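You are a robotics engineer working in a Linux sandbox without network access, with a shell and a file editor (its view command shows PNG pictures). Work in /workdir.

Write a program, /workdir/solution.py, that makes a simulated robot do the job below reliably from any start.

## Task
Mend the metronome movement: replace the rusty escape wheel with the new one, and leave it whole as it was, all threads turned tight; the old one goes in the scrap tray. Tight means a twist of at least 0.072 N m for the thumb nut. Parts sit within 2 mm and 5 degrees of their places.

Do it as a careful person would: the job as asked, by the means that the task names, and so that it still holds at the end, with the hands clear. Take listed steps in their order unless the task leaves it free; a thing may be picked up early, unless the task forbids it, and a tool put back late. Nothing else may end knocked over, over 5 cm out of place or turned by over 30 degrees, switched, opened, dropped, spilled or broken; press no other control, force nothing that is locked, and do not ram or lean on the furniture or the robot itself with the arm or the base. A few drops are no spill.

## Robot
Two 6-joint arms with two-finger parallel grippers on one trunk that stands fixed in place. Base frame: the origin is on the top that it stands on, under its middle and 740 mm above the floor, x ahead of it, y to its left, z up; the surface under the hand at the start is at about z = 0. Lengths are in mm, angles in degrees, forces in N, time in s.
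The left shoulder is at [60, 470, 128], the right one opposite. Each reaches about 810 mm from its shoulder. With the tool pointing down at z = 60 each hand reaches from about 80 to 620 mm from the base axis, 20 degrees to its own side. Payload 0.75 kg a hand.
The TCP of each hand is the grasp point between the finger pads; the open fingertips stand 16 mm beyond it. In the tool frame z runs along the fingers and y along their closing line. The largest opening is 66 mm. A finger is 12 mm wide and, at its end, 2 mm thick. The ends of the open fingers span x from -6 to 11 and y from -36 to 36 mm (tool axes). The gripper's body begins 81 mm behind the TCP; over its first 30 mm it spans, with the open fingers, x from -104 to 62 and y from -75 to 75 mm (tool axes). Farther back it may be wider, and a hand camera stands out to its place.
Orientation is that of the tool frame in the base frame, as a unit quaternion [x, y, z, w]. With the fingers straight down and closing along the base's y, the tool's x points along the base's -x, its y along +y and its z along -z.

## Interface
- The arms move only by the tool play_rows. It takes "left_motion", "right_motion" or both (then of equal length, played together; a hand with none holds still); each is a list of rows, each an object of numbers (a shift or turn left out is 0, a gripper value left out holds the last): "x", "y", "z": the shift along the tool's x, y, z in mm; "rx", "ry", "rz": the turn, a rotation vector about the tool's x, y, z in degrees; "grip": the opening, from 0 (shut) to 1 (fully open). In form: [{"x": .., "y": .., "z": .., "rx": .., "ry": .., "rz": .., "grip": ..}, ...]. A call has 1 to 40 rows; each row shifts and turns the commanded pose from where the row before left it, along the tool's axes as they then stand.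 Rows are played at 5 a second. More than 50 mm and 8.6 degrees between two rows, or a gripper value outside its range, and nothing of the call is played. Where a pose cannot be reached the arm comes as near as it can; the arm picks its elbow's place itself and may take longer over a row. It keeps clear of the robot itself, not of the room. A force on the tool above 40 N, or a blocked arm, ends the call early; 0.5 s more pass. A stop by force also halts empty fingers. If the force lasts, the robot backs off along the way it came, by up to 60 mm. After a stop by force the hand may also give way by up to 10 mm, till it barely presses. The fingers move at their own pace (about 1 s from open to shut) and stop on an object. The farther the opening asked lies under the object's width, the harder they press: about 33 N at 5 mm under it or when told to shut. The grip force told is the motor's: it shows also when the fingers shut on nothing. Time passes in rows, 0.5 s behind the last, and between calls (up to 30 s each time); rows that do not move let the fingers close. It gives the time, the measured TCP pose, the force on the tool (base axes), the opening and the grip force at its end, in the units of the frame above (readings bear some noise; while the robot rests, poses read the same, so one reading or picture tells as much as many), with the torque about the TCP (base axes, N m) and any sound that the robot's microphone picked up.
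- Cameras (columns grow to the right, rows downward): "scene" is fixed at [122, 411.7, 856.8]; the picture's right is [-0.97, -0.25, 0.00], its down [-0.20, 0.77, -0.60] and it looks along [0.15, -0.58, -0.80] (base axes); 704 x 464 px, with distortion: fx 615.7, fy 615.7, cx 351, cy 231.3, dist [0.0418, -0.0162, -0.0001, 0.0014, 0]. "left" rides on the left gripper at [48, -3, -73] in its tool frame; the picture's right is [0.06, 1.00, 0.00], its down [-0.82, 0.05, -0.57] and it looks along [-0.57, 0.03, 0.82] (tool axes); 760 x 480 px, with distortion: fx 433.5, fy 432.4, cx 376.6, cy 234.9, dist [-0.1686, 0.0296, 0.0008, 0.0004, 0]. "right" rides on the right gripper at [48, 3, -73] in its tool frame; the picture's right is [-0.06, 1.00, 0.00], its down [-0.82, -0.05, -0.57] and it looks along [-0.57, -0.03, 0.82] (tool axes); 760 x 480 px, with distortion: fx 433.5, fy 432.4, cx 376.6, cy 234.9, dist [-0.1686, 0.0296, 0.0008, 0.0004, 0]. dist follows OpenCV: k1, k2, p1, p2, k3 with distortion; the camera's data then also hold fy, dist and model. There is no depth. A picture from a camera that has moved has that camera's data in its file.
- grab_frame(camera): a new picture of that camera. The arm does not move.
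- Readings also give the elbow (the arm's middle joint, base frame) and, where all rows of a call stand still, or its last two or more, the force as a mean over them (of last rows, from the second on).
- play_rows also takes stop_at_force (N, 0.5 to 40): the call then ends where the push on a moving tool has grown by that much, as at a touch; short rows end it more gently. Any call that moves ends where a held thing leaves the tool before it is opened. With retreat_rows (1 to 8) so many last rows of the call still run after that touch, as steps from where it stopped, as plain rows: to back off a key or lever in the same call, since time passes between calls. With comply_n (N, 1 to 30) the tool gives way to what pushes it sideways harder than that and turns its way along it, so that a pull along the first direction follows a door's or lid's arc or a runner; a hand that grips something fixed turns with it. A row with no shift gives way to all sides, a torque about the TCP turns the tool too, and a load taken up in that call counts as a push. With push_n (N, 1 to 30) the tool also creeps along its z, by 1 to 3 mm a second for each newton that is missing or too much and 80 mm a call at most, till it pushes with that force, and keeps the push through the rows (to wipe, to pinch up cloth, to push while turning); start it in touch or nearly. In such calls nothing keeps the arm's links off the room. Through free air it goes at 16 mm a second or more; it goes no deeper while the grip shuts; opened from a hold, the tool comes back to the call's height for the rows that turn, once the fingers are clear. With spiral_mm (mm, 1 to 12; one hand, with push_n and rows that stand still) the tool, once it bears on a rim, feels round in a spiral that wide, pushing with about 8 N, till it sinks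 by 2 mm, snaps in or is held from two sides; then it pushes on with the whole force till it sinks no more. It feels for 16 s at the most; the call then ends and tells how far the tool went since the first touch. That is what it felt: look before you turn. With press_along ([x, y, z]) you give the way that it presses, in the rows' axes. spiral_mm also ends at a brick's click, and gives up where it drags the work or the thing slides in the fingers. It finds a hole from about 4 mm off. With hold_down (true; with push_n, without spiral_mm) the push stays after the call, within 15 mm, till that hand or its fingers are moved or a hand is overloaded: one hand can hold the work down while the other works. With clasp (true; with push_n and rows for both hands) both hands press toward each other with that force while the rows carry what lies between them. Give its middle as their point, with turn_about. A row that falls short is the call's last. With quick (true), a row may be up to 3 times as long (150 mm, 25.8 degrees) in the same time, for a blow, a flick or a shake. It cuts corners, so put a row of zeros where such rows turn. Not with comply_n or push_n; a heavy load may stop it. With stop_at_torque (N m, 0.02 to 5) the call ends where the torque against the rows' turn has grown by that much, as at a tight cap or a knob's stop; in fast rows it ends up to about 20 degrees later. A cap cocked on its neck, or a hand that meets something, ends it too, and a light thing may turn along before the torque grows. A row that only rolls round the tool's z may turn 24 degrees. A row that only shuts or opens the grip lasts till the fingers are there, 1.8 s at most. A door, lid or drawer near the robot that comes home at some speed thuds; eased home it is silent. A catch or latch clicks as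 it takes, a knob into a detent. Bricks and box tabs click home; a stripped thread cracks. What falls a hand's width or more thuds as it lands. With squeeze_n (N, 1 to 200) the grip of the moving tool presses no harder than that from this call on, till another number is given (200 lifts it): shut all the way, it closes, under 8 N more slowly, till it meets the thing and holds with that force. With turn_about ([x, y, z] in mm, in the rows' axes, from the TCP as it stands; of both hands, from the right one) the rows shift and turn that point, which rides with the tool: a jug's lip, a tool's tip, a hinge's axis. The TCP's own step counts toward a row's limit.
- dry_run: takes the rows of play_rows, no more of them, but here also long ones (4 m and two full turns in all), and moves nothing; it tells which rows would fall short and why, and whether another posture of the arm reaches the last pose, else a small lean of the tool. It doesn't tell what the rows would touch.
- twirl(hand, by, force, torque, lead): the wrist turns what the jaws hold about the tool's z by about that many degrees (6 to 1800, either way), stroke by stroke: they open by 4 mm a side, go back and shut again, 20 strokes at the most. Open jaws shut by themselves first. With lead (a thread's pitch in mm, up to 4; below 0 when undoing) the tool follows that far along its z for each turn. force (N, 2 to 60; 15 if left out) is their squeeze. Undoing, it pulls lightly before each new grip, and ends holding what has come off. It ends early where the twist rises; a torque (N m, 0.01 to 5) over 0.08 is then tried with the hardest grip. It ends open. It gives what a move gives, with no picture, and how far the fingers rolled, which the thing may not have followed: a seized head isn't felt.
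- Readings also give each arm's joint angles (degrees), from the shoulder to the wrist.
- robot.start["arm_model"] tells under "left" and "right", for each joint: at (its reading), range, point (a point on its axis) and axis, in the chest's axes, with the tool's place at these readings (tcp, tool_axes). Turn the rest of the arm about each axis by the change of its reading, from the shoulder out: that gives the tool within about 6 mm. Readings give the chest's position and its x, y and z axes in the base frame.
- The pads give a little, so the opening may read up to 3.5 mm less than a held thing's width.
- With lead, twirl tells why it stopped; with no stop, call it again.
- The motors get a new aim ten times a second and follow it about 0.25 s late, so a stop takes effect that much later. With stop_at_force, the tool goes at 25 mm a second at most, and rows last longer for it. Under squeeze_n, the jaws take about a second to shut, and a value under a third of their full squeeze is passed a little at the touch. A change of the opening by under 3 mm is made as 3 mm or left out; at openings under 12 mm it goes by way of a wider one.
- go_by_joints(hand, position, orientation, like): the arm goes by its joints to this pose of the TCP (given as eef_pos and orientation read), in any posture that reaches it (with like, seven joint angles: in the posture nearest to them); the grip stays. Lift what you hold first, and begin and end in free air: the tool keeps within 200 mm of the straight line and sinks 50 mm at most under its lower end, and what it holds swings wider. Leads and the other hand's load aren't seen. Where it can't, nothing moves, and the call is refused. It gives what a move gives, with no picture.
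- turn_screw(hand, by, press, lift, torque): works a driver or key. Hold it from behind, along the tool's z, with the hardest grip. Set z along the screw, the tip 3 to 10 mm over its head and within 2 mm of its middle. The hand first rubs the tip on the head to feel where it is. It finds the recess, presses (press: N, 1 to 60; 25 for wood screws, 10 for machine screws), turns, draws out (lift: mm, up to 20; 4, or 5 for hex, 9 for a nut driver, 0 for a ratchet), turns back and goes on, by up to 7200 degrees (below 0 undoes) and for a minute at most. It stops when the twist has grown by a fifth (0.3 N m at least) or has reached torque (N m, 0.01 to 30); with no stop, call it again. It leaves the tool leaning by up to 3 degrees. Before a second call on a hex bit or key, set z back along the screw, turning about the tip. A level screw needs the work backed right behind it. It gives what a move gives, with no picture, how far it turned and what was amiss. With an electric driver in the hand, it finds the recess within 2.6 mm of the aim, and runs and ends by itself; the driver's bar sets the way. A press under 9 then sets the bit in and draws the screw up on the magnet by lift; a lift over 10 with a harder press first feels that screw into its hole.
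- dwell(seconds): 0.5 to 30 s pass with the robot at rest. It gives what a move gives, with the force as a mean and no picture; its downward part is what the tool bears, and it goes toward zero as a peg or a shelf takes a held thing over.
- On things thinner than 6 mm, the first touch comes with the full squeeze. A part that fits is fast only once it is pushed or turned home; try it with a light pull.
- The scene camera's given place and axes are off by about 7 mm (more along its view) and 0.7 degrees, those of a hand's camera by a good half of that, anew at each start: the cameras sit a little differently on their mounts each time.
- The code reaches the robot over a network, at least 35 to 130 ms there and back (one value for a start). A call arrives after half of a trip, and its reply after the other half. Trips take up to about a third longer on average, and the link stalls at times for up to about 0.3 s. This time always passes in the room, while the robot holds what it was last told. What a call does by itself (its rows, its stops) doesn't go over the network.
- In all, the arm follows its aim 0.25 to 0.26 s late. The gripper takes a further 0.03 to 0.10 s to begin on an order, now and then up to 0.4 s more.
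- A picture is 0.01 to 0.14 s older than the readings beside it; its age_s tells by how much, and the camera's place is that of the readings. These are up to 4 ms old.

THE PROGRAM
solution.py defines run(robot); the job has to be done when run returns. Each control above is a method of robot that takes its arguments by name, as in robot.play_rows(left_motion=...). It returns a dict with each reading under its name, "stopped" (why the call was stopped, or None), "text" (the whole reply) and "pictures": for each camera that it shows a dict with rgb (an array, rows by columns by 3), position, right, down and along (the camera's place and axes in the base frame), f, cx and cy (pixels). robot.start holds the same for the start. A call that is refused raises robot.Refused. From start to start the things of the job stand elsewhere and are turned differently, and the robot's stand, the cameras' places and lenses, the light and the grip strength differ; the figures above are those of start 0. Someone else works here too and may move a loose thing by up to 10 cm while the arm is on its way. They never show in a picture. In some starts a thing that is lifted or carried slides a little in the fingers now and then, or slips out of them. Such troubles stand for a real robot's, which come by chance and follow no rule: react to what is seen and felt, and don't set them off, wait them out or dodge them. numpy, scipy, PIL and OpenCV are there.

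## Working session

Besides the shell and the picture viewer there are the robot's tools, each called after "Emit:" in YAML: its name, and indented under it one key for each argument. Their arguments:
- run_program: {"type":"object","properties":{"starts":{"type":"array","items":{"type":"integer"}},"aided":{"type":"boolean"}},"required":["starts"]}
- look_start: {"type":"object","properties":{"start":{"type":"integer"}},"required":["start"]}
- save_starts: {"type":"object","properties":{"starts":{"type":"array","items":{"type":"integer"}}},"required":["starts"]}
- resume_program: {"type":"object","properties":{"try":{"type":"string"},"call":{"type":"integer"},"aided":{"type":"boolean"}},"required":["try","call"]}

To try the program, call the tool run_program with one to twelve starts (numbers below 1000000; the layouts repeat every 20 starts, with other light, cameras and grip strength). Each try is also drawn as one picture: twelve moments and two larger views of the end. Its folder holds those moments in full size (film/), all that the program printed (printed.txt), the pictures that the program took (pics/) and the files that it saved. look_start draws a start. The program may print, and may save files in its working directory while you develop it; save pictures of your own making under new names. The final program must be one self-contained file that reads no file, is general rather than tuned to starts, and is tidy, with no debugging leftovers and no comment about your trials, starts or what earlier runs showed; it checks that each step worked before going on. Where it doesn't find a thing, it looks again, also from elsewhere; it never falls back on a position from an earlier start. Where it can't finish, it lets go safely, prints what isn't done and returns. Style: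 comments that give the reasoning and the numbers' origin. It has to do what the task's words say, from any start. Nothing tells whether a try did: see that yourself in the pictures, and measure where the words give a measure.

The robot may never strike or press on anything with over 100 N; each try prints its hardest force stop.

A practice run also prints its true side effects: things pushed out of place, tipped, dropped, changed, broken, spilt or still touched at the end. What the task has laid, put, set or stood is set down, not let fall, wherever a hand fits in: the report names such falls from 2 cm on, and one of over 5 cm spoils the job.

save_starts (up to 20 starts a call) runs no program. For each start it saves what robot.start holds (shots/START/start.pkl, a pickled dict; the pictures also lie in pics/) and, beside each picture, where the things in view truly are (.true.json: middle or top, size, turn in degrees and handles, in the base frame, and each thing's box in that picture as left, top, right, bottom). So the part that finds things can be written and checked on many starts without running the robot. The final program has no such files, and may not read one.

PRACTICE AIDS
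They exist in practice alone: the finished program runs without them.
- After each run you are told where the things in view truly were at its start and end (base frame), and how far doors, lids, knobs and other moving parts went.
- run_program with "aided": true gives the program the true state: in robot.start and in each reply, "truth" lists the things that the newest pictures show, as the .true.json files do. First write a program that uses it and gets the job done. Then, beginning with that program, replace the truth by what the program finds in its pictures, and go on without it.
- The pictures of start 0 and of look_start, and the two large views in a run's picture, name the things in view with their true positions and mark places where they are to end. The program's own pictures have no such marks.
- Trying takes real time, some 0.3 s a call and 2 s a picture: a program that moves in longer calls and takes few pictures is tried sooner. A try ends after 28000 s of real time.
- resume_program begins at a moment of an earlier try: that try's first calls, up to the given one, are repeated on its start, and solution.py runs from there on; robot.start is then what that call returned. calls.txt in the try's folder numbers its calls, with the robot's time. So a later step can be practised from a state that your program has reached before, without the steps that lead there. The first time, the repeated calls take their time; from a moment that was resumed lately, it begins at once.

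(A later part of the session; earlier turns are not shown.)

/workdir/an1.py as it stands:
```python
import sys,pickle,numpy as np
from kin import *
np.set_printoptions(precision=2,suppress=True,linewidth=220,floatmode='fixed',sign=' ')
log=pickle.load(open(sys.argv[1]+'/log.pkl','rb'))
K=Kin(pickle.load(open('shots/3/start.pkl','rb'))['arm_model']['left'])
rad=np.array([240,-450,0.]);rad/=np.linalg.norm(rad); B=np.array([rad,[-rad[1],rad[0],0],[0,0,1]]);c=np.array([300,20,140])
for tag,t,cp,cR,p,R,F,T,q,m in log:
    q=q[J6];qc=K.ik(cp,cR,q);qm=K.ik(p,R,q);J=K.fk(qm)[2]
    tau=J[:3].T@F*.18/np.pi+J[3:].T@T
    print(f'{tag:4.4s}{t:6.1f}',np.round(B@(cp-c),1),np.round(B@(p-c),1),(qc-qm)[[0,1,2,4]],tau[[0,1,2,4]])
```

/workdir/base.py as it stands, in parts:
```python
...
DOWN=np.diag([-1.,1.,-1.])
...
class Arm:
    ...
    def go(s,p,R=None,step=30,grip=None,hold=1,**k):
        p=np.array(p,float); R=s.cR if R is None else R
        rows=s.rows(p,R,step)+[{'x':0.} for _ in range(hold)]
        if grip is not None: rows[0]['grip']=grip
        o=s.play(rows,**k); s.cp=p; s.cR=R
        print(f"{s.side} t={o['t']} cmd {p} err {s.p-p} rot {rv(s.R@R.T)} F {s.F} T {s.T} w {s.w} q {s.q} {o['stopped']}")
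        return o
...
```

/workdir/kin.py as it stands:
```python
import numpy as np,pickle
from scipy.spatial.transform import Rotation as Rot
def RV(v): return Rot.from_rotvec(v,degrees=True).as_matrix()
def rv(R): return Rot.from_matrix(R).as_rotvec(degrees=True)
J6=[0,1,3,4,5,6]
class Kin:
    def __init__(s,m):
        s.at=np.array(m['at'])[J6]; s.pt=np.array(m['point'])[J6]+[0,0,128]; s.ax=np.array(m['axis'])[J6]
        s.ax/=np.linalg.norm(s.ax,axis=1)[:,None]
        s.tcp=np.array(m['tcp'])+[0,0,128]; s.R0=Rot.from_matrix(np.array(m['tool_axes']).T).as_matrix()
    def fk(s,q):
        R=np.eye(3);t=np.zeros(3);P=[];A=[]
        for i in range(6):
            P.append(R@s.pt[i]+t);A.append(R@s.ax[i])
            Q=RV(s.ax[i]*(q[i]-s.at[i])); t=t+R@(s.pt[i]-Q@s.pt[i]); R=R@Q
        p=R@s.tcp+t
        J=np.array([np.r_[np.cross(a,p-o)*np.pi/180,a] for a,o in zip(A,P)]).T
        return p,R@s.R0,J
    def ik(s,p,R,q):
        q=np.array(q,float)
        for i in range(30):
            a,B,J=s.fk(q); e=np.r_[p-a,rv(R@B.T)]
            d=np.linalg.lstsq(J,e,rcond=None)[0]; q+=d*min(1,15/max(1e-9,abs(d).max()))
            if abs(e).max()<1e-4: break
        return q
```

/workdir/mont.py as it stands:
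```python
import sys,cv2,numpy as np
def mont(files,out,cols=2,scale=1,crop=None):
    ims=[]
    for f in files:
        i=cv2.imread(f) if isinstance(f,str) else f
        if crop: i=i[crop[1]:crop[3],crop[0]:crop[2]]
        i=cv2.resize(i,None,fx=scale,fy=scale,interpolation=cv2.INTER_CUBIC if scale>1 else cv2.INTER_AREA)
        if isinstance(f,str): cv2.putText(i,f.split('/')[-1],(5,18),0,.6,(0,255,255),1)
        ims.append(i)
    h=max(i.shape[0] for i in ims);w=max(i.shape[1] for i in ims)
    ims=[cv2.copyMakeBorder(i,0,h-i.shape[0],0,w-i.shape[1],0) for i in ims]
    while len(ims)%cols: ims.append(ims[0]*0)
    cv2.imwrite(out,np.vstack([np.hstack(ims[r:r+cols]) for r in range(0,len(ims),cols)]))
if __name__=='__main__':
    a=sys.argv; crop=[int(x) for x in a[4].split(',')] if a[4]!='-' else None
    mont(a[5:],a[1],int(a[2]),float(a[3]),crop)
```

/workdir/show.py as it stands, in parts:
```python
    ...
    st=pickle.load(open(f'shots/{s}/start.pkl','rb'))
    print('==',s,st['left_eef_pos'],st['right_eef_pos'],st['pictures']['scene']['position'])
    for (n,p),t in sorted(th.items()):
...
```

```bash
cd /workdir; python3 an1.py runs/005_start3 | sed 's/0 / /g; s/0\]/]/g; s/  */ /g'
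```

```text
arri 3.5 [ 0.0 0.0 0.0] [-0.9 -0.2 0.6] [-0.05 -0.31 0.63 -0.94] [-0.05 1.29 3.95 3.13]
dw 4.6 [ 0.0 0.0 0.0] [-0.3 -0.1 0.7] [-0.08 -0.42 0.84 -0.98] [-0.03 1.14 3.49 2.76]
dw 5.7 [ 0.0 0.0 0.0] [-0.0 -0.2 0.6] [-0.07 -0.39 0.79 -0.85] [-0.42 1.08 3.36 2.69]
dw 6.8 [ 0.0 0.0 0.0] [ 0.1 -0.2 0.6] [-0.07 -0.43 0.84 -0.87] [ 0.03 0.83 2.93 2.39]
dw 7.8 [ 0.0 0.0 0.0] [ 0.4 -0.2 0.7] [-0.11 -0.44 0.88 -0.84] [-0.13 1.24 3.05 2.27]
dw 8.9 [ 0.0 0.0 0.0] [ 0.5 -0.1 0.7] [-0.1 -0.47 0.94 -0.87] [-0.09 0.68 2.62 2.18]
dw 10. [ 0.0 0.0 0.0] [ 0.6 -0.1 0.7] [-0.08 -0.42 0.84 -0.73] [ 0.08 1.07 2.66 1.98]
dw 11. [ 0.0 0.0 0.0] [ 0.6 0.0 1.1] [-0.06 -0.4 0.9 -0.8] [ 0.27 0.1 1.94 1.85]
dw 12.1 [ 0.0 0.0 0.0] [ 0.7 -0.0 1.1] [-0.07 -0.43 0.94 -0.81] [ 0.26 0.51 1.97 1.67]
dw 15.7 [ 0.0 0.0 0.0] [ 1.0 0.0 1.1] [-0.1 -0.47 1.01 -0.79] [ 0.36 0.09 1.42 1.35]
dw 19.2 [ 0.0 0.0 0.0] [ 1.5 0.0 0.8] [-0.1 -0.58 1.15 -0.81] [ 0.07 -0.09 1.24 1.26]
dw 22.8 [ 0.0 0.0 0.0] [ 1.7 0.1 0.6] [-0.09 -0.63 1.19 -0.81] [ 0.52 -0.06 1.14 1.16]
up 23.6 [ 0.0 0.0 30.0] [ 0.7 -0.0 27.7] [-0.1 -0.38 0.21 -0.08] [-0.37 1.56 3.32 2.23]
dw 24.6 [ 0.0 0.0 30.0] [ 0.8 -0.1 29.1] [-0.11 -0.43 0.57 -0.38] [ 0.14 1.89 3.79 2.49]
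dw 25.7 [ 0.0 0.0 30.0] [ 0.9 -0.0 29.2] [-0.11 -0.47 0.66 -0.43] [ 0.18 0.96 3.19 2.42]
dw 26.8 [ 0.0 0.0 30.0] [ 1.0 -0.1 29.3] [-0.11 -0.5 0.72 -0.47] [-0.49 1.62 3.54 2.42]
dw 27.8 [ 0.0 0.0 30.0] [ 1.0 -0.1 29.3] [-0.11 -0.5 0.72 -0.47] [-0.04 1.7 3.23 2.07]
dw 28.9 [ 0.0 0.0 30.0] [ 1.1 -0.0 29.4] [-0.11 -0.54 0.81 -0.52] [ 0.16 1.34 2.93 2.0]
dw 29.9 [ 0.0 0.0 30.0] [ 1.2 -0.1 29.5] [-0.11 -0.57 0.87 -0.55] [-0.2 1.18 2.62 1.76]
dw 31. [ 0.0 0.0 30.0] [ 1.2 -0.1 29.5] [-0.11 -0.57 0.87 -0.55] [ 0.38 1.19 2.41 1.59]
dw 32. [ 0.0 0.0 30.0] [ 1.3 -0.1 29.6] [-0.12 -0.59 0.94 -0.59] [ 0.23 0.97 2.42 1.72]
dw 35.6 [ 0.0 0.0 30.0] [ 1.3 -0.0 29.6] [-0.11 -0.61 0.96 -0.6] [ 0.15 1.22 2.01 1.2]
dw 39.2 [ 0.0 0.0 30.0] [ 1.4 -0.1 29.6] [-0.15 -0.58 0.91 -0.53] [ 0.25 0.42 1.37 1.04]
dw 42.7 [ 0.0 0.0 30.0] [ 1.5 -0.1 29.6] [-0.16 -0.6 0.95 -0.55] [ 0.42 0.12 1.06 0.93]
down 43.5 [ 0.0 0.0 0.0] [ 1.3 -0.0 -2.1] [-0.11 -0.8 0.96 -0.67] [-0.35 -0.85 -2.49 -1.74]
dw 44.6 [ 0.0 0.0 0.0] [ 1.2 -0.2 -2.8] [-0.12 -0.76 0.76 -0.5] [-0.1 -0.83 -2.6 -1.81]
dw 45.6 [ 0.0 0.0 0.0] [ 1.1 -0.1 -2.9] [-0.12 -0.74 0.7 -0.47] [ 0.13 -1.35 -2.67 -1.58]
dw 46.7 [ 0.0 0.0 0.0] [ 1.0 -0.1 -3.0] [-0.11 -0.72 0.64 -0.44] [-0.06 -1.17 -2.68 -1.7]
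dw 47.7 [ 0.0 0.0 0.0] [ 0.9 -0.2 -3.0] [-0.12 -0.7 0.62 -0.43] [-0.12 -1.31 -2.65 -1.59]
dw 48.8 [ 0.0 0.0 0.0] [ 0.8 -0.1 -3.1] [-0.12 -0.68 0.57 -0.39] [ 0.28 -0.68 -1.91 -1.26]
dw 49.9 [ 0.0 0.0 0.0] [ 0.8 -0.1 -3.1] [-0.12 -0.68 0.57 -0.39] [ 0.14 -0.54 -1.72 -1.16]
dw 50.9 [ 0.0 0.0 0.0] [ 0.8 -0.1 -3.1] [-0.11 -0.66 0.53 -0.38] [ 0.66 -1.44 -2.19 -1.12]
dw 52. [ 0.0 0.0 0.0] [ 0.8 -0.1 -3.2] [-0.11 -0.66 0.51 -0.36] [-0.01 0.04 -1.04 -0.86]
dw 55.5 [ 0.0 0.0 0.0] [ 0.6 -0.1 -3.2] [-0.12 -0.63 0.46 -0.33] [-0.34 -0.47 -1.12 -0.68]
dw 59.1 [ 0.0 0.0 0.0] [ 0.6 0.3 -3.3] [-0.08 -0.62 0.42 -0.31] [ 0.05 -0.01 -0.96 -0.79]
dw 62.7 [ 0.0 0.0 0.0] [ 0.6 0.3 -3.2] [-0.08 -0.62 0.44 -0.33] [ 0.29 0.11 -0.52 -0.49]
z- 63.4 [ 0.0 0.0 -2.0] [ 0.6 -0.1 -4.3] [-0.12 -0.62 0.61 -0.5] [ 0.08 -1.11 -3.03 -2.02]
z- 64.2 [ 0.0 0.0 -4.0] [ 0.4 0.1 -5.7] [-0.11 -0.65 0.77 -0.73] [ 0.05 -0.34 -0.64 -0.31]
z- 65. [ 0.0 0.0 -6.0] [ 1.2 -0.1 -5.6] [-0.13 -0.6 1.09 -0.85] [-0.29 -1.07 -2.15 -1.24]
z- 65.7 [ 0.0 0.0 -8.0] [ 1.3 -0.0 -6.5] [-0.13 -0.61 1.33 -1.07] [-0.01 -1.43 -2.53 -1.36]
z- 66.5 [ 0.0 0.0 -10.0] [ 0.7 -0.0 -10.0] [-0.11 -0.6 1.02 -0.93] [ 0.05 -0.87 -2.62 -1.75]
z- 67.3 [ 0.0 0.0 -12.0] [ 1.4 0.1 -10.2] [-0.1 -0.52 1.23 -0.96] [-0.01 -1.38 -1.73 -0.65]
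z- 68. [ 0.0 0.0 -14.0] [ 1.4 0.1 -11.9] [-0.1 -0.51 1.27 -1.01] [ 0.0 -1.63 -2.53 -1.27]
z- 68.8 [ 0.0 0.0 -16.0] [ 1.1 -0.1 -13.7] [-0.12 -0.42 1.16 -0.99] [ 0.27 -2.08 -3.05 -1.48]
z- 69.6 [ 0.0 0.0 -18.0] [ 1.3 -0.0 -13.8] [-0.15 -0.4 1.49 -1.29] [-0.09 -0.86 -0.89 -0.18]
z- 70.4 [ 0.0 0.0 -20.0] [ 2.0 -0.1 -15.7] [-0.15 -0.34 1.4 -1.0] [-0.1 -1.27 -1.92 -0.88]
z- 71.2 [ 0.0 0.0 -22.0] [ 2.1 0.1 -16.4] [-0.13 -0.33 1.63 -1.25] [-0.21 -1.0 -0.39 0.35]
z- 71.9 [ 0.0 0.0 -24.0] [ 2.3 -0.1 -19.7] [-0.13 -0.31 1.36 -0.89] [ 0.08 -1.76 -1.88 -0.6]
z+ 72.7 [ 0.0 0.0 -22.0] [ 2.2 -0.1 -19.9] [-0.15 -0.43 1.14 -0.65] [-0.5 -0.11 0.12 0.09]
z+ 73.5 [ 0.0 0.0 -20.0] [ 1.2 -0.1 -19.8] [-0.15 -0.45 0.8 -0.55] [-0.04 0.46 1.7 1.12]
z+ 74.2 [ 0.0 0.0 -18.0] [ 0.5 -0.1 -19.8] [-0.11 -0.37 0.29 -0.17] [-0.04 0.87 1.19 0.46]
z+ 75. [ 0.0 0.0 -16.0] [ -0.1 -0.0 -19.9] [-0.11 -0.47 0.06 -0.09] [-0.0 1.46 2.69 1.5]
z+ 75.8 [ 0.0 0.0 -14.0] [ -0.9 -0.1 -18.9] [-0.12 -0.53 -0.03 -0.2] [ 0.14 2.05 2.96 1.42]
z+ 76.6 [ 0.0 0.0 -12.0] [ 0.2 -0.0 -14.9] [-0.11 -0.53 0.35 -0.33] [-0.01 1.31 3.19 2.03]
z+ 77.3 [ 0.0 0.0 -10.0] [ -0.2 0.0 -14.5] [-0.11 -0.67 0.28 -0.37] [ 0.03 1.6 1.85 0.67]
z+ 78.1 [ 0.0 0.0 -8.0] [ -1.1 -0.1 -13.2] [-0.1 -0.6 0.03 -0.34] [ 0.35 2.12 2.5 1.0]
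z+ 78.9 [ 0.0 0.0 -6.0] [ -0.8 -0.2 -11.4] [-0.15 -0.63 0.04 -0.27] [ 0.04 2.09 2.88 1.34]
z+ 79.6 [ 0.0 0.0 -4.0] [-0.8 -0.2 -9.1] [-0.13 -0.75 0.31 -0.57] [ 0.21 2.37 3.22 1.52]
z+ 80.4 [ 0.0 0.0 -2.0] [-0.8 -0.2 -7.6] [-0.14 -0.74 0.19 -0.47] [-0.14 1.55 2.38 1.16]
z+ 81.2 [ 0.0 0.0 0.0] [-0.4 -0.1 -5.2] [-0.1 -0.75 0.28 -0.45] [ 0.13 1.83 2.78 1.41]
z+ 82. [ 0.0 0.0 2.0] [-0.2 0.0 -3.2] [-0.11 -0.65 0.12 -0.23] [-0.04 2.1 2.96 1.45]
z+ 82.7 [ 0.0 0.0 4.0] [ 0.1 -0.2 0.2] [-0.13 -0.73 0.51 -0.55] [-0.14 1.9 3.09 1.7]
dw 86.3 [ 0.0 0.0 4.0] [ 0.4 -0.2 1.1] [-0.15 -0.66 0.58 -0.52] [-0.14 1.38 2.29 1.25]
dw 89.9 [ 0.0 0.0 4.0] [ 0.7 -0.2 1.6] [-0.13 -0.63 0.61 -0.49] [ 0.31 1.03 1.9 1.07]
dw 93.4 [ 0.0 0.0 4.0] [ 0.9 -0.2 1.9] [-0.12 -0.7 0.78 -0.59] [ 0.14 0.17 0.91 0.68]
r+ 94.2 [ 0.7 -0.0 4.0] [ 0.9 -0.2 2.0] [-0.12 -0.52 0.5 -0.49] [-0.06 0.49 1.19 0.74]
r+ 95. [ 1.4 -0.0 4.0] [ 1.3 -0.0 2.9] [-0.13 -0.3 0.3 -0.35] [-0.06 1.56 3.47 2.23]
r+ 95.7 [ 2.1 -0.0 4.0] [ 2.5 0.0 4.8] [-0.14 -0.28 0.63 -0.54] [ 0.11 1.18 3.22 2.28]
r+ 96.5 [ 2.8 -0.0 4.0] [ 2.7 0.0 4.8] [-0.14 -0.16 0.42 -0.46] [ 0.06 1.71 4.02 2.66]
r+ 97.3 [ 3.5 -0.0 4.0] [ 3.1 0.1 4.7] [-0.14 -0.07 0.25 -0.38] [-0.08 2.14 4.33 2.76]
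r+ 98.1 [ 4.2 -0.0 4.0] [ 3.3 -0.0 4.7] [-0.15 0.07 0.02 -0.28] [ 0.33 1.64 4.04 2.74]
r+ 98.8 [ 4.9 -0.0 4.0] [ 3.8 -0.0 4.3] [-0.14 0.1 -0.11 -0.18] [-0.16 1.08 3.82 2.86]
r+ 99.6 [ 5.6 -0.0 4.0] [ 4.2 0.0 5.0] [-0.14 0.19 -0.13 -0.25] [-0.01 1.43 3.93 2.77]
r- 100.5 [ 4.9 -0.0 4.0] [ 5.1 0.1 5.3] [-0.13 -0.22 0.62 -0.6] [ 0.13 1.5 3.69 2.52]
r- 101.2 [ 4.2 -0.0 4.0] [ 5.1 0.1 5.2] [-0.13 -0.4 0.92 -0.71] [ 0.43 -1.4 -1.38 -0.45]
r- 102. [ 3.5 -0.0 4.0] [ 4.9 0.1 4.9] [-0.13 -0.55 1.11 -0.76] [-0.36 -1.35 -2.61 -1.65]
r- 102.8 [ 2.8 -0.0 4.0] [ 4.7 -0.0 4.9] [-0.13 -0.82 1.58 -1.11] [ 0.16 -1.29 -2.57 -1.64]
r- 103.6 [ 2.1 -0.0 4.0] [ 3.7 0.1 2.1] [-0.12 -0.96 1.28 -0.93] [-0.2 -1.91 -3.23 -1.82]
r- 104.3 [ 1.4 -0.0 4.0] [ 3.0 0.2 1.5] [-0.11 -0.98 1.19 -0.82] [ 0.4 -1.46 -3.03 -1.87]
r- 105.1 [ 0.7 -0.0 4.0] [ 2.5 -0.1 -0.1] [-0.14 -1.27 1.38 -0.97] [ 0.55 -0.74 -3.25 -2.48]
r- 105.9 [ 0.0 0.0 4.0] [ 1.8 -0.2 -1.5] [-0.13 -1.4 1.34 -0.96] [-0.16 -1.39 -3.93 -2.74]
r- 106.7 [-0.7 0.0 4.0] [ 1.8 -0.2 -1.5] [-0.13 -1.58 1.64 -1.08] [ 0.51 -0.97 -3.28 -2.38]
r- 107.4 [-1.4 0.0 4.0] [ 1.3 0.0 -3.5] [-0.09 -1.76 1.56 -0.98] [ 0.01 -1.2 -4.39 -3.3]
r- 108.2 [-2.1 0.0 4.0] [ 0.5 -0.1 -4.6] [-0.11 -1.98 1.72 -1.17] [-0.26 -0.47 -4.06 -3.37]
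r- 109. [-2.8 0.0 4.0] [-0.3 -0.2 -4.2] [-0.11 -1.94 1.73 -1.22] [ 0.19 -0.68 -4.18 -3.34]
dw 112.5 [-2.8 0.0 4.0] [-0.5 -0.2 -3.9] [-0.09 -1.79 1.53 -1.07] [-0.38 -0.62 -3.57 -2.84]
dw 116.1 [-2.8 0.0 4.0] [-0.8 0.3 -3.1] [-0.08 -1.68 1.5 -1.09] [-0.04 -0.46 -3.33 -2.73]
dw 119.7 [-2.8 0.0 4.0] [-0.8 0.3 -2.6] [-0.08 -1.66 1.55 -1.17] [-0.0 0.05 -2.32 -2.06]
t+ 120.4 [-2.8 0.7 4.0] [-0.8 -0.0 -2.8] [-0.2 -1.67 1.53 -1.14] [ 0.5 -0.11 -2.25 -1.94]
t+ 121.2 [-2.8 1.4 4.0] [-0.9 0.2 -3.3] [-0.25 -1.64 1.38 -1.02] [ 0.14 -0.85 -4.03 -3.1]
t+ 122. [-2.8 2.1 4.0] [-1.0 1.3 -3.2] [-0.2 -1.62 1.38 -1.03] [ 0.04 -0.66 -3.89 -3.15]
t+ 122.7 [-2.8 2.8 4.0] [-1.1 2.2 -3.2] [-0.19 -1.59 1.33 -1.01] [-0.14 -1.19 -4.05 -3.01]
t+ 123.5 [-2.8 3.5 4.0] [-1.2 2.4 -3.1] [-0.25 -1.56 1.29 -1.0] [ 0.48 -1.06 -4.0 -3.02]
t+ 124.3 [-2.8 4.2 4.0] [-1.3 3.4 -3.0] [-0.2 -1.53 1.26 -1.0] [ 0.2 -0.05 -3.62 -3.2]
t+ 125. [-2.8 4.9 4.0] [-1.3 4.9 -3.1] [-0.12 -1.55 1.28 -0.99] [-0.06 0.12 -1.72 -1.54]
t+ 125.8 [-2.8 5.6 4.0] [-1.3 4.9 -3.1] [-0.18 -1.46 1.12 -0.83] [ 0.73 -1.33 -4.14 -2.91]
t- 126.6 [-2.8 4.9 4.0] [-1.3 4.9 -3.1] [-0.1 -1.46 1.13 -0.83] [-0.12 -0.97 -3.46 -2.53]
t- 127.3 [-2.8 4.2 4.0] [-1.3 4.9 -3.0] [-0.02 -1.47 1.15 -0.85] [ 0.24 -0.51 -2.59 -2.02]
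t- 128.1 [-2.8 3.5 4.0] [-1.6 4.8 -3.7] [ 0.03 -1.47 1.02 -0.82] [ 0.06 -0.78 -4.13 -3.24]
t- 128.9 [-2.8 2.8 4.0] [-2.0 3.9 -4.1] [ 0.01 -1.38 0.79 -0.68] [ 0.22 -0.65 -4.26 -3.4]
t- 129.7 [-2.8 2.1 4.0] [-2.0 3.3 -4.0] [ 0.02 -1.39 0.82 -0.7] [-0.38 -0.09 -2.43 -2.05]
t- 130.4 [-2.8 1.4 4.0] [-2.1 2.9 -3.7] [ 0.05 -1.36 0.83 -0.74] [ 0.14 1.37 0.62 -0.21]
t- 131.2 [-2.8 0.7 4.0] [-2.0 0.9 -3.8] [-0.09 -1.38 0.84 -0.74] [-0.22 0.13 -1.62 -1.49]
t- 132. [-2.8 0.0 4.0] [-2.0 0.6 -3.6] [-0.05 -1.39 0.89 -0.78] [-0.09 0.35 -1.78 -1.79]
t- 132.7 [-2.8 -0.7 4.0] [-2.0 0.5 -3.5] [ 0.02 -1.37 0.89 -0.79] [ 0.11 0.24 -1.65 -1.62]
t- 133.5 [-2.8 -1.4 4.0] [-2.1 0.2 -3.3] [ 0.09 -1.25 0.72 -0.64] [-0.49 0.86 -1.17 -1.56]
t- 134.3 [-2.8 -2.1 4.0] [-2.2 -0.9 -3.1] [ 0.05 -1.24 0.74 -0.67] [-0.0 2.21 2.26 0.7]
t- 135.1 [-2.8 -2.8 4.0] [-2.1 -0.9 -2.8] [ 0.08 -1.21 0.75 -0.66] [ 0.31 1.77 1.82 0.54]
dw 138.6 [-2.8 -2.8 4.0] [-1.8 -1.1 -1.7] [ 0.08 -1.18 0.9 -0.75] [-0.3 1.42 1.37 0.35]
dw 142.2 [-2.8 -2.8 4.0] [-1.4 -1.4 -0.8] [ 0.03 -1.13 1.0 -0.73] [ 0.01 0.93 0.94 0.26]
dw 145.7 [-2.8 -2.8 4.0] [-1.3 -1.4 -0.1] [ 0.06 -1.07 1.03 -0.72] [-0.43 0.67 0.47 -0.01]
```

```bash
cd /workdir; cat >> kin.py <<'E'
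def fitq(K,o,side):
    q=np.array(o[side+'_joint angles'])[J6]; q0=q.copy()
    p=np.array(o[side+'_eef_pos']); R=Rot.from_quat(o[side+'_orientation']).as_matrix(); el=np.array(o[side+'_elbow'])
    for i in range(2):
        a,B,J=K.fk(q)
        Q0=RV(K.ax[0]*(q[0]-K.at[0])); Q1=RV(K.ax[1]*(q[1]-K.at[1]))
        e=K.pt[0]+Q0@(K.pt[1]+Q1@(K.pt[2]-K.pt[1])-K.pt[0])
        Je=np.zeros((3,6)); Je[:,0]=np.cross(K.ax[0],e-K.pt[0]); Je[:,1]=np.cross(Q0@K.ax[1],e-K.pt[1]); Je*=np.pi/180
        A=np.vstack([J[:3]/.07,J[3:]/.05,Je/.07,np.eye(6)/.03]); b=np.r_[(p-a)/.07,rv(R@B.T)/.05,(el-e)/.07,(q0-q)/.03]
        q=q+np.linalg.lstsq(A,b,rcond=None)[0]
    return q
E
cat base.py kin.py > solution.py; cat >> solution.py <<'E'
def run(robot):
    L=Arm(robot,'left'); R=Arm(robot,'right')
    K=Kin(robot.start['arm_model']['left'])
    R.go([300,-330,250],DOWN)
    L.go([300,20,140],DOWN)
    log=[]
    qc=K.ik(L.cp,L.cR,L.q[J6]); q0=qc.copy()
    def play(tag,qs):
        rows=[]
        for q in qs:
            p,Rr,_=K.fk(q); rows+=L.rows(p,Rr,n=1); L.cp=p; L.cR=Rr
        o=L.play(rows); log.append((tag,o['t'],qs[-1]-q0,fitq(K,o,'left')-q0,L.F,L.T))
    st=np.array([.03,.1,-.1,.1,.1,.1])
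    for k in range(24): qc=qc+st; play('+',[qc])
    for k in range(40): qc=qc-st; play('-',[qc])
    pickle.dump(log,open('log.pkl','wb'))
E
cat > an2.py <<'E'
import sys,pickle,numpy as np
for tag,t,qc,qm,F,T in pickle.load(open(sys.argv[1]+'/log.pkl','rb')):
    print(tag,'%.1f'%qc[1],' '.join('%.2f'%v for v in qm))
E
```

```text
(no output)
```

Emit:
run_program:
  starts: [3]
  aided: true

```text
start 3: the program ran to its end; ended at 53 s after 66 calls; force stops 0; side effects: none; picture: runs/006_start3/film.png
truly, at the start (base frame, mm): spring barrel middle [300.0, 40.0, 45.0], turned -90.0 degrees; centre wheel middle [294.0, 17.0, 45.0], turned -90.0 degrees; new wheel middle [237.0, -83.0, 25.0], turned -103.0 degrees; front plate middle [300.0, 20.0, 66.0], turned -90.0 degrees; thumb nut middle [279.0, 58.0, 66.0], turned -90.0 degrees; thumb nut middle [321.0, 58.0, 66.0], turned -90.0 degrees; thumb nut middle [281.0, -19.0, 66.0], turned -90.0 degrees; rusty escape wheel middle [304.0, 1.0, 45.0], turned -90.0 degrees; scrap tray top [380.0, -115.0, 17.0], turned -90.0 degrees; metronome case middle [388.0, -242.0, 58.0], turned 0.0 degrees; scrap tray middle [380.0, -115.0, 23.0], turned -90.0 degrees; movement frame middle [300.0, 20.0, 41.0], turned -90.0 degrees; metronome workboard middle [335.0, 20.0, 13.0], turned -90.0 degrees; metronome leaflet middle [611.0, -73.0, 133.0], turned -91.0 degrees
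truly, at the end (base frame, mm): spring barrel middle [300.0, 40.0, 45.0], turned -90.0 degrees; centre wheel middle [294.0, 17.0, 45.0], turned -90.0 degrees; new wheel middle [237.0, -83.0, 25.0], turned -103.0 degrees; front plate middle [300.0, 20.0, 66.0], turned -90.0 degrees; thumb nut middle [279.0, 58.0, 66.0], turned -90.0 degrees; thumb nut middle [321.0, 58.0, 66.0], turned -90.0 degrees; thumb nut middle [281.0, -19.0, 66.0], turned -90.0 degrees; rusty escape wheel middle [304.0, 1.0, 45.0], turned -90.0 degrees; scrap tray top [380.0, -115.0, 17.0], turned -90.0 degrees; movement frame middle [300.0, 20.0, 41.0], turned -90.0 degrees; metronome workboard middle [335.0, 20.0, 13.0], turned -90.0 degrees; scrap tray middle [380.0, -115.0, 23.0], turned -90.0 degrees; metronome case middle [388.0, -242.0, 58.0], turned 0.0 degrees; metronome leaflet middle [611.0, -73.0, 133.0], turned -91.0 degrees; teal t-shirt middle [308.0, -631.0, 32.0], its own corners (two of the hem, then the upper outer ends) [[229.0, -635.0, 1.0], [301.0, -627.0, 1.0], [358.0, -729.0, 1.0], [253.0, -554.0, 1.0]], the middle of its top edge [392.0, -653.0, 5.0], 20% lying open
right t=1.8 cmd [ 300. -330.  250.] err [-1.1  1.9  0.4] rot [0.   0.23 0.  ] F [5.8 4.6 5.3] T [-0.19  0.18 -0.05] w 65.9 q [ 30.7 -15.1   0.  101.9   0.1  93.5  30.7] None
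left t=3.7 cmd [300.  20. 140.] err [-0.3  0.4  0.2] rot [ 0.57  0.11 -0.23] F [-6.7 12.8 -2. ] T [0.23 0.23 0.  ] w 65.9 q [62.  32.5  0.  59.2 -0.1 88.9 61.7] None
```

```bash
cd /workdir; python3 an2.py runs/006_start3 | pr -2 -t -w 110
```

```text
+ 0.1 0.11 0.34 -0.64 -0.21 0.77 -0.08		       - 1.5 0.58 2.25 -2.17 1.25 1.79 1.55
+ 0.2 0.13 0.35 -0.66 -0.19 0.44 0.27		       - 1.4 0.58 2.24 -2.13 1.25 1.76 1.55
+ 0.3 0.12 0.36 -0.56 -0.08 0.42 0.26		       - 1.3 0.58 2.23 -2.10 1.25 1.72 1.55
+ 0.4 0.11 0.34 -0.48 -0.08 0.35 0.26		       - 1.2 0.52 2.23 -2.04 1.22 1.69 1.46
+ 0.5 0.20 0.35 -0.46 -0.04 0.34 0.33		       - 1.1 0.49 2.23 -1.74 1.01 1.39 1.48
+ 0.6 0.24 0.55 -0.78 0.14 0.92 0.83		       - 1.0 0.31 2.17 -1.69 1.14 1.40 1.43
+ 0.7 0.23 0.56 -0.81 0.24 0.93 0.82		       - 0.9 0.33 2.17 -1.67 0.84 1.40 1.13
+ 0.8 0.22 0.56 -0.81 0.42 0.93 0.82		       - 0.8 0.32 2.15 -1.67 0.83 1.42 1.02
+ 0.9 0.25 0.63 -0.79 0.55 0.88 0.83		       - 0.7 0.26 2.14 -1.73 0.80 1.41 0.93
+ 1.0 0.25 0.64 -0.82 0.56 0.89 0.83		       - 0.6 0.26 2.14 -1.44 0.49 0.98 0.90
+ 1.1 0.29 0.67 -0.84 0.64 0.87 0.91		       - 0.5 0.27 2.05 -1.37 0.48 0.96 0.90
+ 1.2 0.30 1.19 -1.52 0.85 1.57 0.92		       - 0.4 0.22 2.03 -1.39 0.45 0.98 0.92
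+ 1.3 0.33 1.39 -1.84 1.02 1.71 1.26		       - 0.3 0.16 1.92 -1.26 0.12 0.86 0.60
+ 1.4 0.33 1.41 -1.88 1.03 1.70 1.34		       - 0.2 0.16 1.92 -1.27 0.11 0.86 0.60
+ 1.5 0.38 1.42 -1.91 1.04 1.55 1.45		       - 0.1 0.24 1.83 -1.31 0.01 0.86 0.55
+ 1.6 0.35 1.68 -1.97 1.31 1.83 1.41		       - 0.0 0.11 1.78 -1.24 0.06 0.85 0.34
+ 1.7 0.50 1.63 -1.92 1.23 1.77 1.45		       - -0.1 0.13 1.50 -0.84 -0.36 0.52 -0.07
+ 1.8 0.53 1.65 -1.88 1.25 1.75 1.54		       - -0.2 0.07 1.34 -0.60 -0.33 0.26 -0.06
+ 1.9 0.56 1.69 -1.82 1.44 1.83 1.85		       - -0.3 -0.02 1.30 -0.66 -0.43 0.32 -0.15
+ 2.0 0.51 1.93 -1.97 1.50 2.00 1.92		       - -0.4 -0.07 1.04 -0.37 -0.67 0.10 -0.16
+ 2.1 0.52 1.93 -1.98 1.50 1.99 1.92		       - -0.5 -0.08 0.99 -0.29 -0.67 0.04 -0.17
+ 2.2 0.64 1.90 -1.97 1.40 1.97 2.05		       - -0.6 -0.08 0.96 -0.30 -0.68 0.02 -0.16
+ 2.3 0.71 2.11 -2.14 1.61 2.43 2.15		       - -0.7 -0.20 0.84 -0.20 -0.65 -0.26 -0.76
+ 2.4 0.73 2.11 -2.15 1.64 2.43 2.15		       - -0.8 -0.23 0.61 0.01 -0.92 -0.44 -0.77
- 2.3 0.64 2.23 -2.41 1.78 2.53 2.13		       - -0.9 -0.17 0.40 0.38 -1.05 -0.55 -0.75
- 2.2 0.65 2.24 -2.45 1.78 2.57 2.13		       - -1.0 -0.20 0.34 0.47 -1.04 -0.59 -0.76
- 2.1 0.65 2.23 -2.43 1.78 2.09 2.13		       - -1.1 -0.20 0.33 0.45 -1.04 -0.58 -0.76
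- 2.0 0.65 2.24 -2.42 1.78 2.08 2.13		       - -1.2 -0.19 0.15 0.45 -1.30 -0.59 -0.75
- 1.9 0.65 2.24 -2.41 1.78 2.09 2.13		       - -1.3 -0.20 0.14 0.49 -1.30 -0.61 -0.75
- 1.8 0.57 2.25 -2.40 1.73 2.07 2.03		       - -1.4 -0.21 0.04 0.71 -1.60 -0.89 -0.99
- 1.7 0.57 2.25 -2.38 1.50 1.87 2.03		       - -1.5 -0.21 0.03 0.69 -1.60 -0.87 -0.99
- 1.6 0.57 2.24 -2.32 1.50 1.80 2.03		       - -1.6 -0.21 0.02 0.68 -1.61 -0.86 -1.09
```

```bash
cd /workdir; cat > an3.py <<'E'
import sys,pickle,numpy as np
from kin import *
K=Kin(pickle.load(open('shots/3/start.pkl','rb'))['arm_model']['left'])
q0=K.ik(np.array([300,20,140.]),np.diag([-1.,1,-1]),[62,32,59,0,89,62])
import cv2
def plot(series,out,h=170,w=1100):
    ims=[]
    for name,ys in series:
        im=np.full((h,w,3),255,np.uint8); lo=min(np.min(y) for y in ys); hi=max(np.max(y) for y in ys)
        for y,c in zip(ys,[(0,0,0),(0,0,255),(255,0,0),(0,160,0),(200,0,200)]):
            P=np.c_[np.linspace(40,w-10,len(y)),h-10-(np.array(y)-lo)/(hi-lo+1e-9)*(h-20)].astype(np.int32)
            cv2.polylines(im,[P],False,c,1,cv2.LINE_AA); [cv2.circle(im,tuple(map(int,p)),2,c,-1) for p in P]
        cv2.putText(im,f'{name} [{lo:.2f},{hi:.2f}]',(5,14),0,.5,(0,0,0),1); im[-1]=0; ims.append(im)
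    cv2.imwrite(out,np.vstack(ims))
if __name__=='__main__':
  D=[]
  for tag,t,qc,qm,F,T in pickle.load(open(sys.argv[1]+'/log.pkl','rb')):
    p,R,J=K.fk(q0+qm)
    tp=J[:3].T@F*.18/np.pi; tw=J[3:].T@T
    D.append(np.r_[qc,qm,tp[:3],tw[3:]])
  D=np.array(D); kp=[.75,2.3,3.9,.3,.6,.18]
  plot([(f'j{i}',[D[:,i],D[:,6+i],D[:,6+i]-D[:,12+i]/kp[i]]) for i in range(6)],'pics/a.png')
E
python3 an3.py runs/006_start3
```

```text
(no output)
```

View /workdir/pics/a.png

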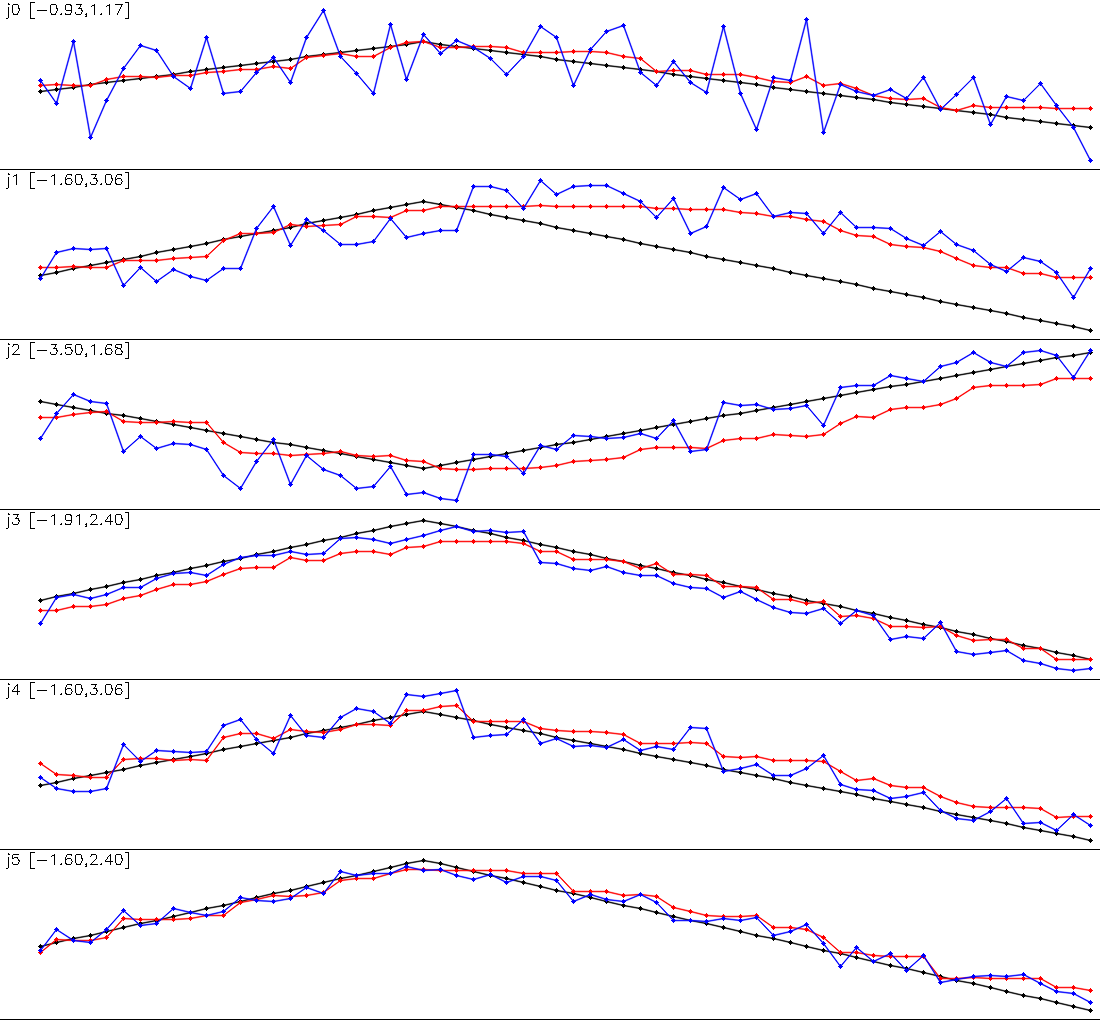

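```bash
cd /workdir; cat base.py kin.py > solution.py; cat >> solution.py <<'E'
def run(robot):
    L=Arm(robot,'left'); R=Arm(robot,'right')
    K=Kin(robot.start['arm_model']['left'])
    R.go([300,-330,250],DOWN)
    L.go([300,120,90],DOWN)
    log=[]
    def play(tag,rows,**k):
        o=L.play(rows,**k); log.append((tag,o['t'],L.p-L.cp,rv(L.R@L.cR.T),fitq(K,o,'left'),L.F,L.T))
    for k in range(15): play('tiny',[{'x':0.01*(-1)**k}])
    for k in range(12): play('zero',[{'x':0.,'grip':.5+.2*(-1)**k}])
    for k in range(15): play('updown',[{'z':-15},{'z':0},{'z':5},{'z':5},{'z':5}])
    for k in range(12): play('updownslow',[{'z':-15},{'z':0}]+[{'z':1}]*15)
    for k in range(12): play('shake',[{'z':-12},{'z':22},{'z':-18},{'z':14},{'z':-10},{'z':6},{'z':-2}])
    for k in range(12): play('spin',[{'rz':20*(-1)**k}]*2)
    pickle.dump(log,open('log.pkl','wb'))
E
cat > an2.py <<'E'
import sys,pickle,numpy as np
rad=np.array([240,-350,0.]);rad/=np.linalg.norm(rad); B=np.array([rad,[-rad[1],rad[0],0],[0,0,1]])
for tag,t,p,r,q,F,T in pickle.load(open(sys.argv[1]+'/log.pkl','rb')):
    print(tag[-4:],' '.join('%.1f'%v for v in B@p),'|',' '.join('%.1f'%v for v in B@r),'| %.0f'%(B@F)[0])
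E
```

```text
(no output)
```

Emit:
run_program:
  starts: [3]
  aided: true

```text
start 3: the program ran to its end; ended at 136 s after 80 calls; force stops 0; side effects: none; picture: runs/007_start3/film.png
truly, at the start (base frame, mm): spring barrel middle [300.0, 40.0, 45.0], turned -90.0 degrees; centre wheel middle [294.0, 17.0, 45.0], turned -90.0 degrees; new wheel middle [237.0, -83.0, 25.0], turned -103.0 degrees; front plate middle [300.0, 20.0, 66.0], turned -90.0 degrees; thumb nut middle [279.0, 58.0, 66.0], turned -90.0 degrees; thumb nut middle [321.0, 58.0, 66.0], turned -90.0 degrees; thumb nut middle [281.0, -19.0, 66.0], turned -90.0 degrees; rusty escape wheel middle [304.0, 1.0, 45.0], turned -90.0 degrees; scrap tray top [380.0, -115.0, 17.0], turned -90.0 degrees; metronome case middle [388.0, -242.0, 58.0], turned 0.0 degrees; scrap tray middle [380.0, -115.0, 23.0], turned -90.0 degrees; movement frame middle [300.0, 20.0, 41.0], turned -90.0 degrees; metronome workboard middle [335.0, 20.0, 13.0], turned -90.0 degrees; metronome leaflet middle [611.0, -73.0, 133.0], turned -91.0 degrees
truly, at the end (base frame, mm): spring barrel middle [300.0, 40.0, 45.0], turned -90.0 degrees; centre wheel middle [294.0, 17.0, 45.0], turned -90.0 degrees; new wheel middle [237.0, -83.0, 25.0], turned -103.0 degrees; front plate middle [300.0, 20.0, 66.0], turned -90.0 degrees; thumb nut middle [279.0, 58.0, 66.0], turned -90.0 degrees; thumb nut middle [321.0, 58.0, 66.0], turned -90.0 degrees; thumb nut middle [281.0, -19.0, 66.0], turned -90.0 degrees; rusty escape wheel middle [304.0, 1.0, 45.0], turned -90.0 degrees; scrap tray top [380.0, -115.0, 17.0], turned -90.0 degrees; movement frame middle [300.0, 20.0, 41.0], turned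 -90.0 degrees; metronome workboard middle [335.0, 20.0, 13.0], turned -90.0 degrees; metronome case middle [388.0, -242.0, 58.0], turned 0.0 degrees; scrap tray middle [380.0, -115.0, 23.0], turned -90.0 degrees; metronome leaflet middle [611.0, -73.0, 133.0], turned -91.0 degrees; teal t-shirt middle [308.0, -631.0, 32.0], its own corners (two of the hem, then the upper outer ends) [[229.0, -635.0, 1.0], [301.0, -627.0, 1.0], [358.0, -729.0, 1.0], [253.0, -554.0, 1.0]], the middle of its top edge [392.0, -653.0, 5.0], 20% lying open
right t=1.8 cmd [ 300. -330.  250.] err [-1.1  1.9  0.4] rot [0.   0.23 0.  ] F [5.8 4.6 5.3] T [-0.19  0.18 -0.05] w 65.9 q [ 30.7 -15.1   0.  101.9   0.1  93.5  30.7] None
left t=3.9 cmd [300. 120.  90.] err [ 0.6 -3.6  4.9] rot [-0.34 -0.34 -0.23] F [0.2 0.2 4. ] T [0.21 0.24 0.03] w 65.9 q [55.8 16.9  0.  93.2 -0.1 69.4 55.6] None
```

```bash
cd /workdir; python3 an2.py runs/007_start3 | pr -2 -t -w 110
```

```text
tiny 3.2 -1.5 4.5 | 0.1 -0.5 -0.2 | 1		       down 1.9 0.1 3.9 | 0.1 -0.5 -0.2 | 3
tiny 3.2 -1.5 4.4 | 0.1 -0.5 -0.2 | 0		       down 1.9 0.0 4.6 | 0.1 -0.5 -0.2 | 5
tiny 3.1 -1.4 4.0 | 0.1 -0.5 -0.2 | 0		       down 1.9 -0.1 4.8 | -0.0 -0.4 -0.2 | 5
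tiny 3.1 -1.4 3.9 | 0.1 -0.5 -0.2 | 0		       slow 1.8 0.3 4.1 | 0.1 -0.5 -0.2 | 3
tiny 3.1 -1.4 3.7 | 0.2 -0.4 -0.2 | -0		       slow 2.2 0.1 4.2 | 0.0 -0.6 -0.2 | 3
tiny 3.0 -1.5 3.6 | 0.2 -0.4 -0.2 | -1		       slow 1.4 0.3 4.3 | -0.0 -0.4 -0.2 | 5
tiny 2.9 -1.4 3.5 | 0.2 -0.4 -0.2 | -0		       slow 1.2 0.3 3.9 | 0.1 -0.5 -0.2 | 1
tiny 2.7 -1.5 3.6 | 0.2 -0.4 -0.2 | -1		       slow 1.3 0.3 4.5 | 0.1 -0.5 -0.2 | 1
tiny 2.7 -1.5 3.5 | 0.2 -0.4 -0.2 | -0		       slow 1.7 -0.4 4.5 | 0.2 -0.5 -0.3 | 3
tiny 2.6 -1.4 3.4 | 0.2 -0.4 -0.2 | -1		       slow 1.6 -0.3 5.5 | 0.2 -0.5 -0.2 | 3
tiny 2.6 -1.5 3.3 | 0.2 -0.4 -0.2 | 0		       slow 0.5 -0.5 3.8 | 0.1 -0.5 -0.2 | 4
tiny 2.6 -1.5 3.2 | 0.2 -0.4 -0.2 | -1		       slow 1.6 -0.4 4.4 | 0.1 -0.5 -0.2 | 3
tiny 2.5 -1.5 3.1 | 0.2 -0.4 -0.2 | -1		       slow 1.9 0.1 5.6 | 0.0 -0.6 -0.2 | 3
tiny 2.5 -1.6 2.8 | 0.2 -0.3 -0.2 | -1		       slow 0.9 0.0 4.6 | 0.1 -0.5 -0.2 | 4
tiny 2.5 -1.6 2.7 | 0.2 -0.3 -0.2 | -1		       slow 0.2 0.1 3.5 | 0.0 -0.6 -0.2 | 4
zero 3.4 -1.5 2.5 | 0.2 -0.5 -0.2 | 4		       hake -0.7 -0.3 2.0 | 0.0 -0.2 -0.2 | -5
zero 3.1 -1.5 2.4 | 0.1 -0.5 -0.2 | -3		       hake -0.1 0.1 1.3 | 0.2 -0.4 -0.2 | 0
zero 2.9 -1.5 2.3 | 0.2 -0.4 -0.2 | -1		       hake -1.1 0.2 1.3 | 0.1 -0.1 -0.2 | -4
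zero 2.8 -1.4 2.2 | 0.2 -0.4 -0.2 | -1		       hake 1.4 -1.1 2.6 | 0.2 -0.5 -0.2 | 2
zero 2.2 -1.5 2.2 | 0.2 -0.3 -0.2 | -4		       hake -1.5 -0.8 -0.3 | 0.2 0.0 -0.2 | -7
zero 2.6 -1.5 2.0 | 0.2 -0.4 -0.2 | 3		       hake 0.4 -0.4 1.6 | 0.1 -0.3 -0.2 | 2
zero 2.2 -1.5 2.0 | 0.2 -0.3 -0.2 | -5		       hake 0.0 -0.5 1.3 | 0.1 -0.2 -0.2 | -2
zero 2.6 -1.5 1.8 | 0.2 -0.3 -0.2 | 4		       hake 1.4 -0.3 2.2 | 0.1 -0.5 -0.2 | 3
zero 2.9 -1.5 1.7 | 0.2 -0.4 -0.2 | 4		       hake -1.4 -0.3 -0.4 | 0.1 0.1 -0.2 | -3
zero 2.4 -1.4 1.5 | 0.3 -0.2 -0.2 | -3		       hake -1.5 -0.4 -0.2 | 0.1 0.1 -0.2 | -7
zero 2.3 -1.7 1.4 | -0.0 -0.3 -0.2 | 3		       hake 0.1 -0.3 0.6 | 0.1 -0.2 -0.2 | -2
zero 2.3 -1.7 1.3 | -0.0 -0.3 -0.2 | 2		       hake 0.9 -0.5 1.8 | 0.1 -0.3 -0.2 | 3
down 1.9 -1.7 1.2 | 0.0 -0.2 -0.2 | 6		       spin 0.8 -0.6 1.7 | 0.1 -0.2 -39.8 | 4
down 2.4 -1.1 3.5 | -0.0 -0.4 -0.2 | 5		       spin 0.7 -0.2 1.6 | 0.1 -0.3 -0.3 | 4
down 0.5 -0.9 1.0 | 0.0 -0.2 -0.2 | 6		       spin 0.6 -0.5 1.5 | 0.1 -0.3 -40.0 | 3
down 1.8 -0.7 2.5 | -0.0 -0.4 -0.2 | 5		       spin 0.1 0.1 1.4 | 0.1 -0.3 -0.3 | -2
down 1.5 -0.6 2.5 | -0.0 -0.4 -0.2 | 5		       spin 0.1 -0.1 1.3 | 0.1 -0.3 -39.6 | 4
down 3.1 0.1 4.5 | -0.0 -0.7 -0.2 | 3		       spin 0.0 0.0 1.2 | 0.1 -0.3 -0.6 | 4
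down 1.7 0.2 3.1 | -0.0 -0.4 -0.2 | 5		       spin -0.1 -0.1 1.2 | 0.1 -0.2 -39.6 | 1
down 2.5 0.2 3.5 | 0.0 -0.6 -0.2 | 3		       spin -0.0 0.1 1.2 | 0.1 -0.2 -0.6 | -2
down 1.9 0.0 3.1 | 0.1 -0.5 -0.2 | 3		       spin 0.0 -0.1 1.2 | 0.1 -0.3 -39.9 | -2
down 2.4 0.3 3.9 | 0.1 -0.5 -0.2 | 4		       spin 0.0 0.4 1.2 | 0.1 -0.2 -0.5 | 2
down 0.5 -0.1 0.9 | -0.0 -0.3 -0.2 | 6		       spin 0.1 0.1 1.2 | 0.1 -0.2 -39.6 | -2
down 2.2 0.2 3.5 | -0.0 -0.4 -0.2 | 4		       spin 0.0 0.2 1.2 | 0.1 -0.2 -0.5 | -2
```

```bash
cd /workdir; cat > vis.py <<'E'
import numpy as np,cv2,pickle
from kin import *
def load(run,n):
    o=pickle.load(open(f'runs/{run}/{n}.pkl','rb')); return list(o['pictures'].values())[0]
def zoom(img,box,s,grid=True):
    x0,y0,x1,y1=box; z=cv2.resize(img[y0:y1,x0:x1],None,fx=s,fy=s,interpolation=cv2.INTER_CUBIC)
    if grid:
        for x in range((x0//20+1)*20,x1,20): cv2.putText(z,str(x),(int((x-x0+.5)*s)-12,20),0,.4,(0,255,255),1); cv2.line(z,(int((x-x0+.5)*s),0),(int((x-x0+.5)*s),8),(0,255,255))
        for y in range((y0//20+1)*20,y1,20): cv2.putText(z,str(y),(10,int((y-y0+.5)*s)+4),0,.4,(0,255,255),1); cv2.line(z,(0,int((y-y0+.5)*s)),(8,int((y-y0+.5)*s)),(0,255,255))
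    return z
E
python3 - <<'E'
from vis import *
from mont import mont
r='004_start3'
mont([zoom(load(r,'b0')['rgb'][:,:,::-1],(220,0,620,260),2.3),zoom(load(r,'c3')['rgb'][:,:,::-1],(90,0,490,260),2.3),zoom(load(r,'c0')['rgb'][:,:,::-1],(170,0,570,260),2.3),zoom(load(r,'b2')['rgb'][:,:,::-1],(200,0,600,260),2.3)],'pics/a.png',2)
E
```

```text
(no output)
```

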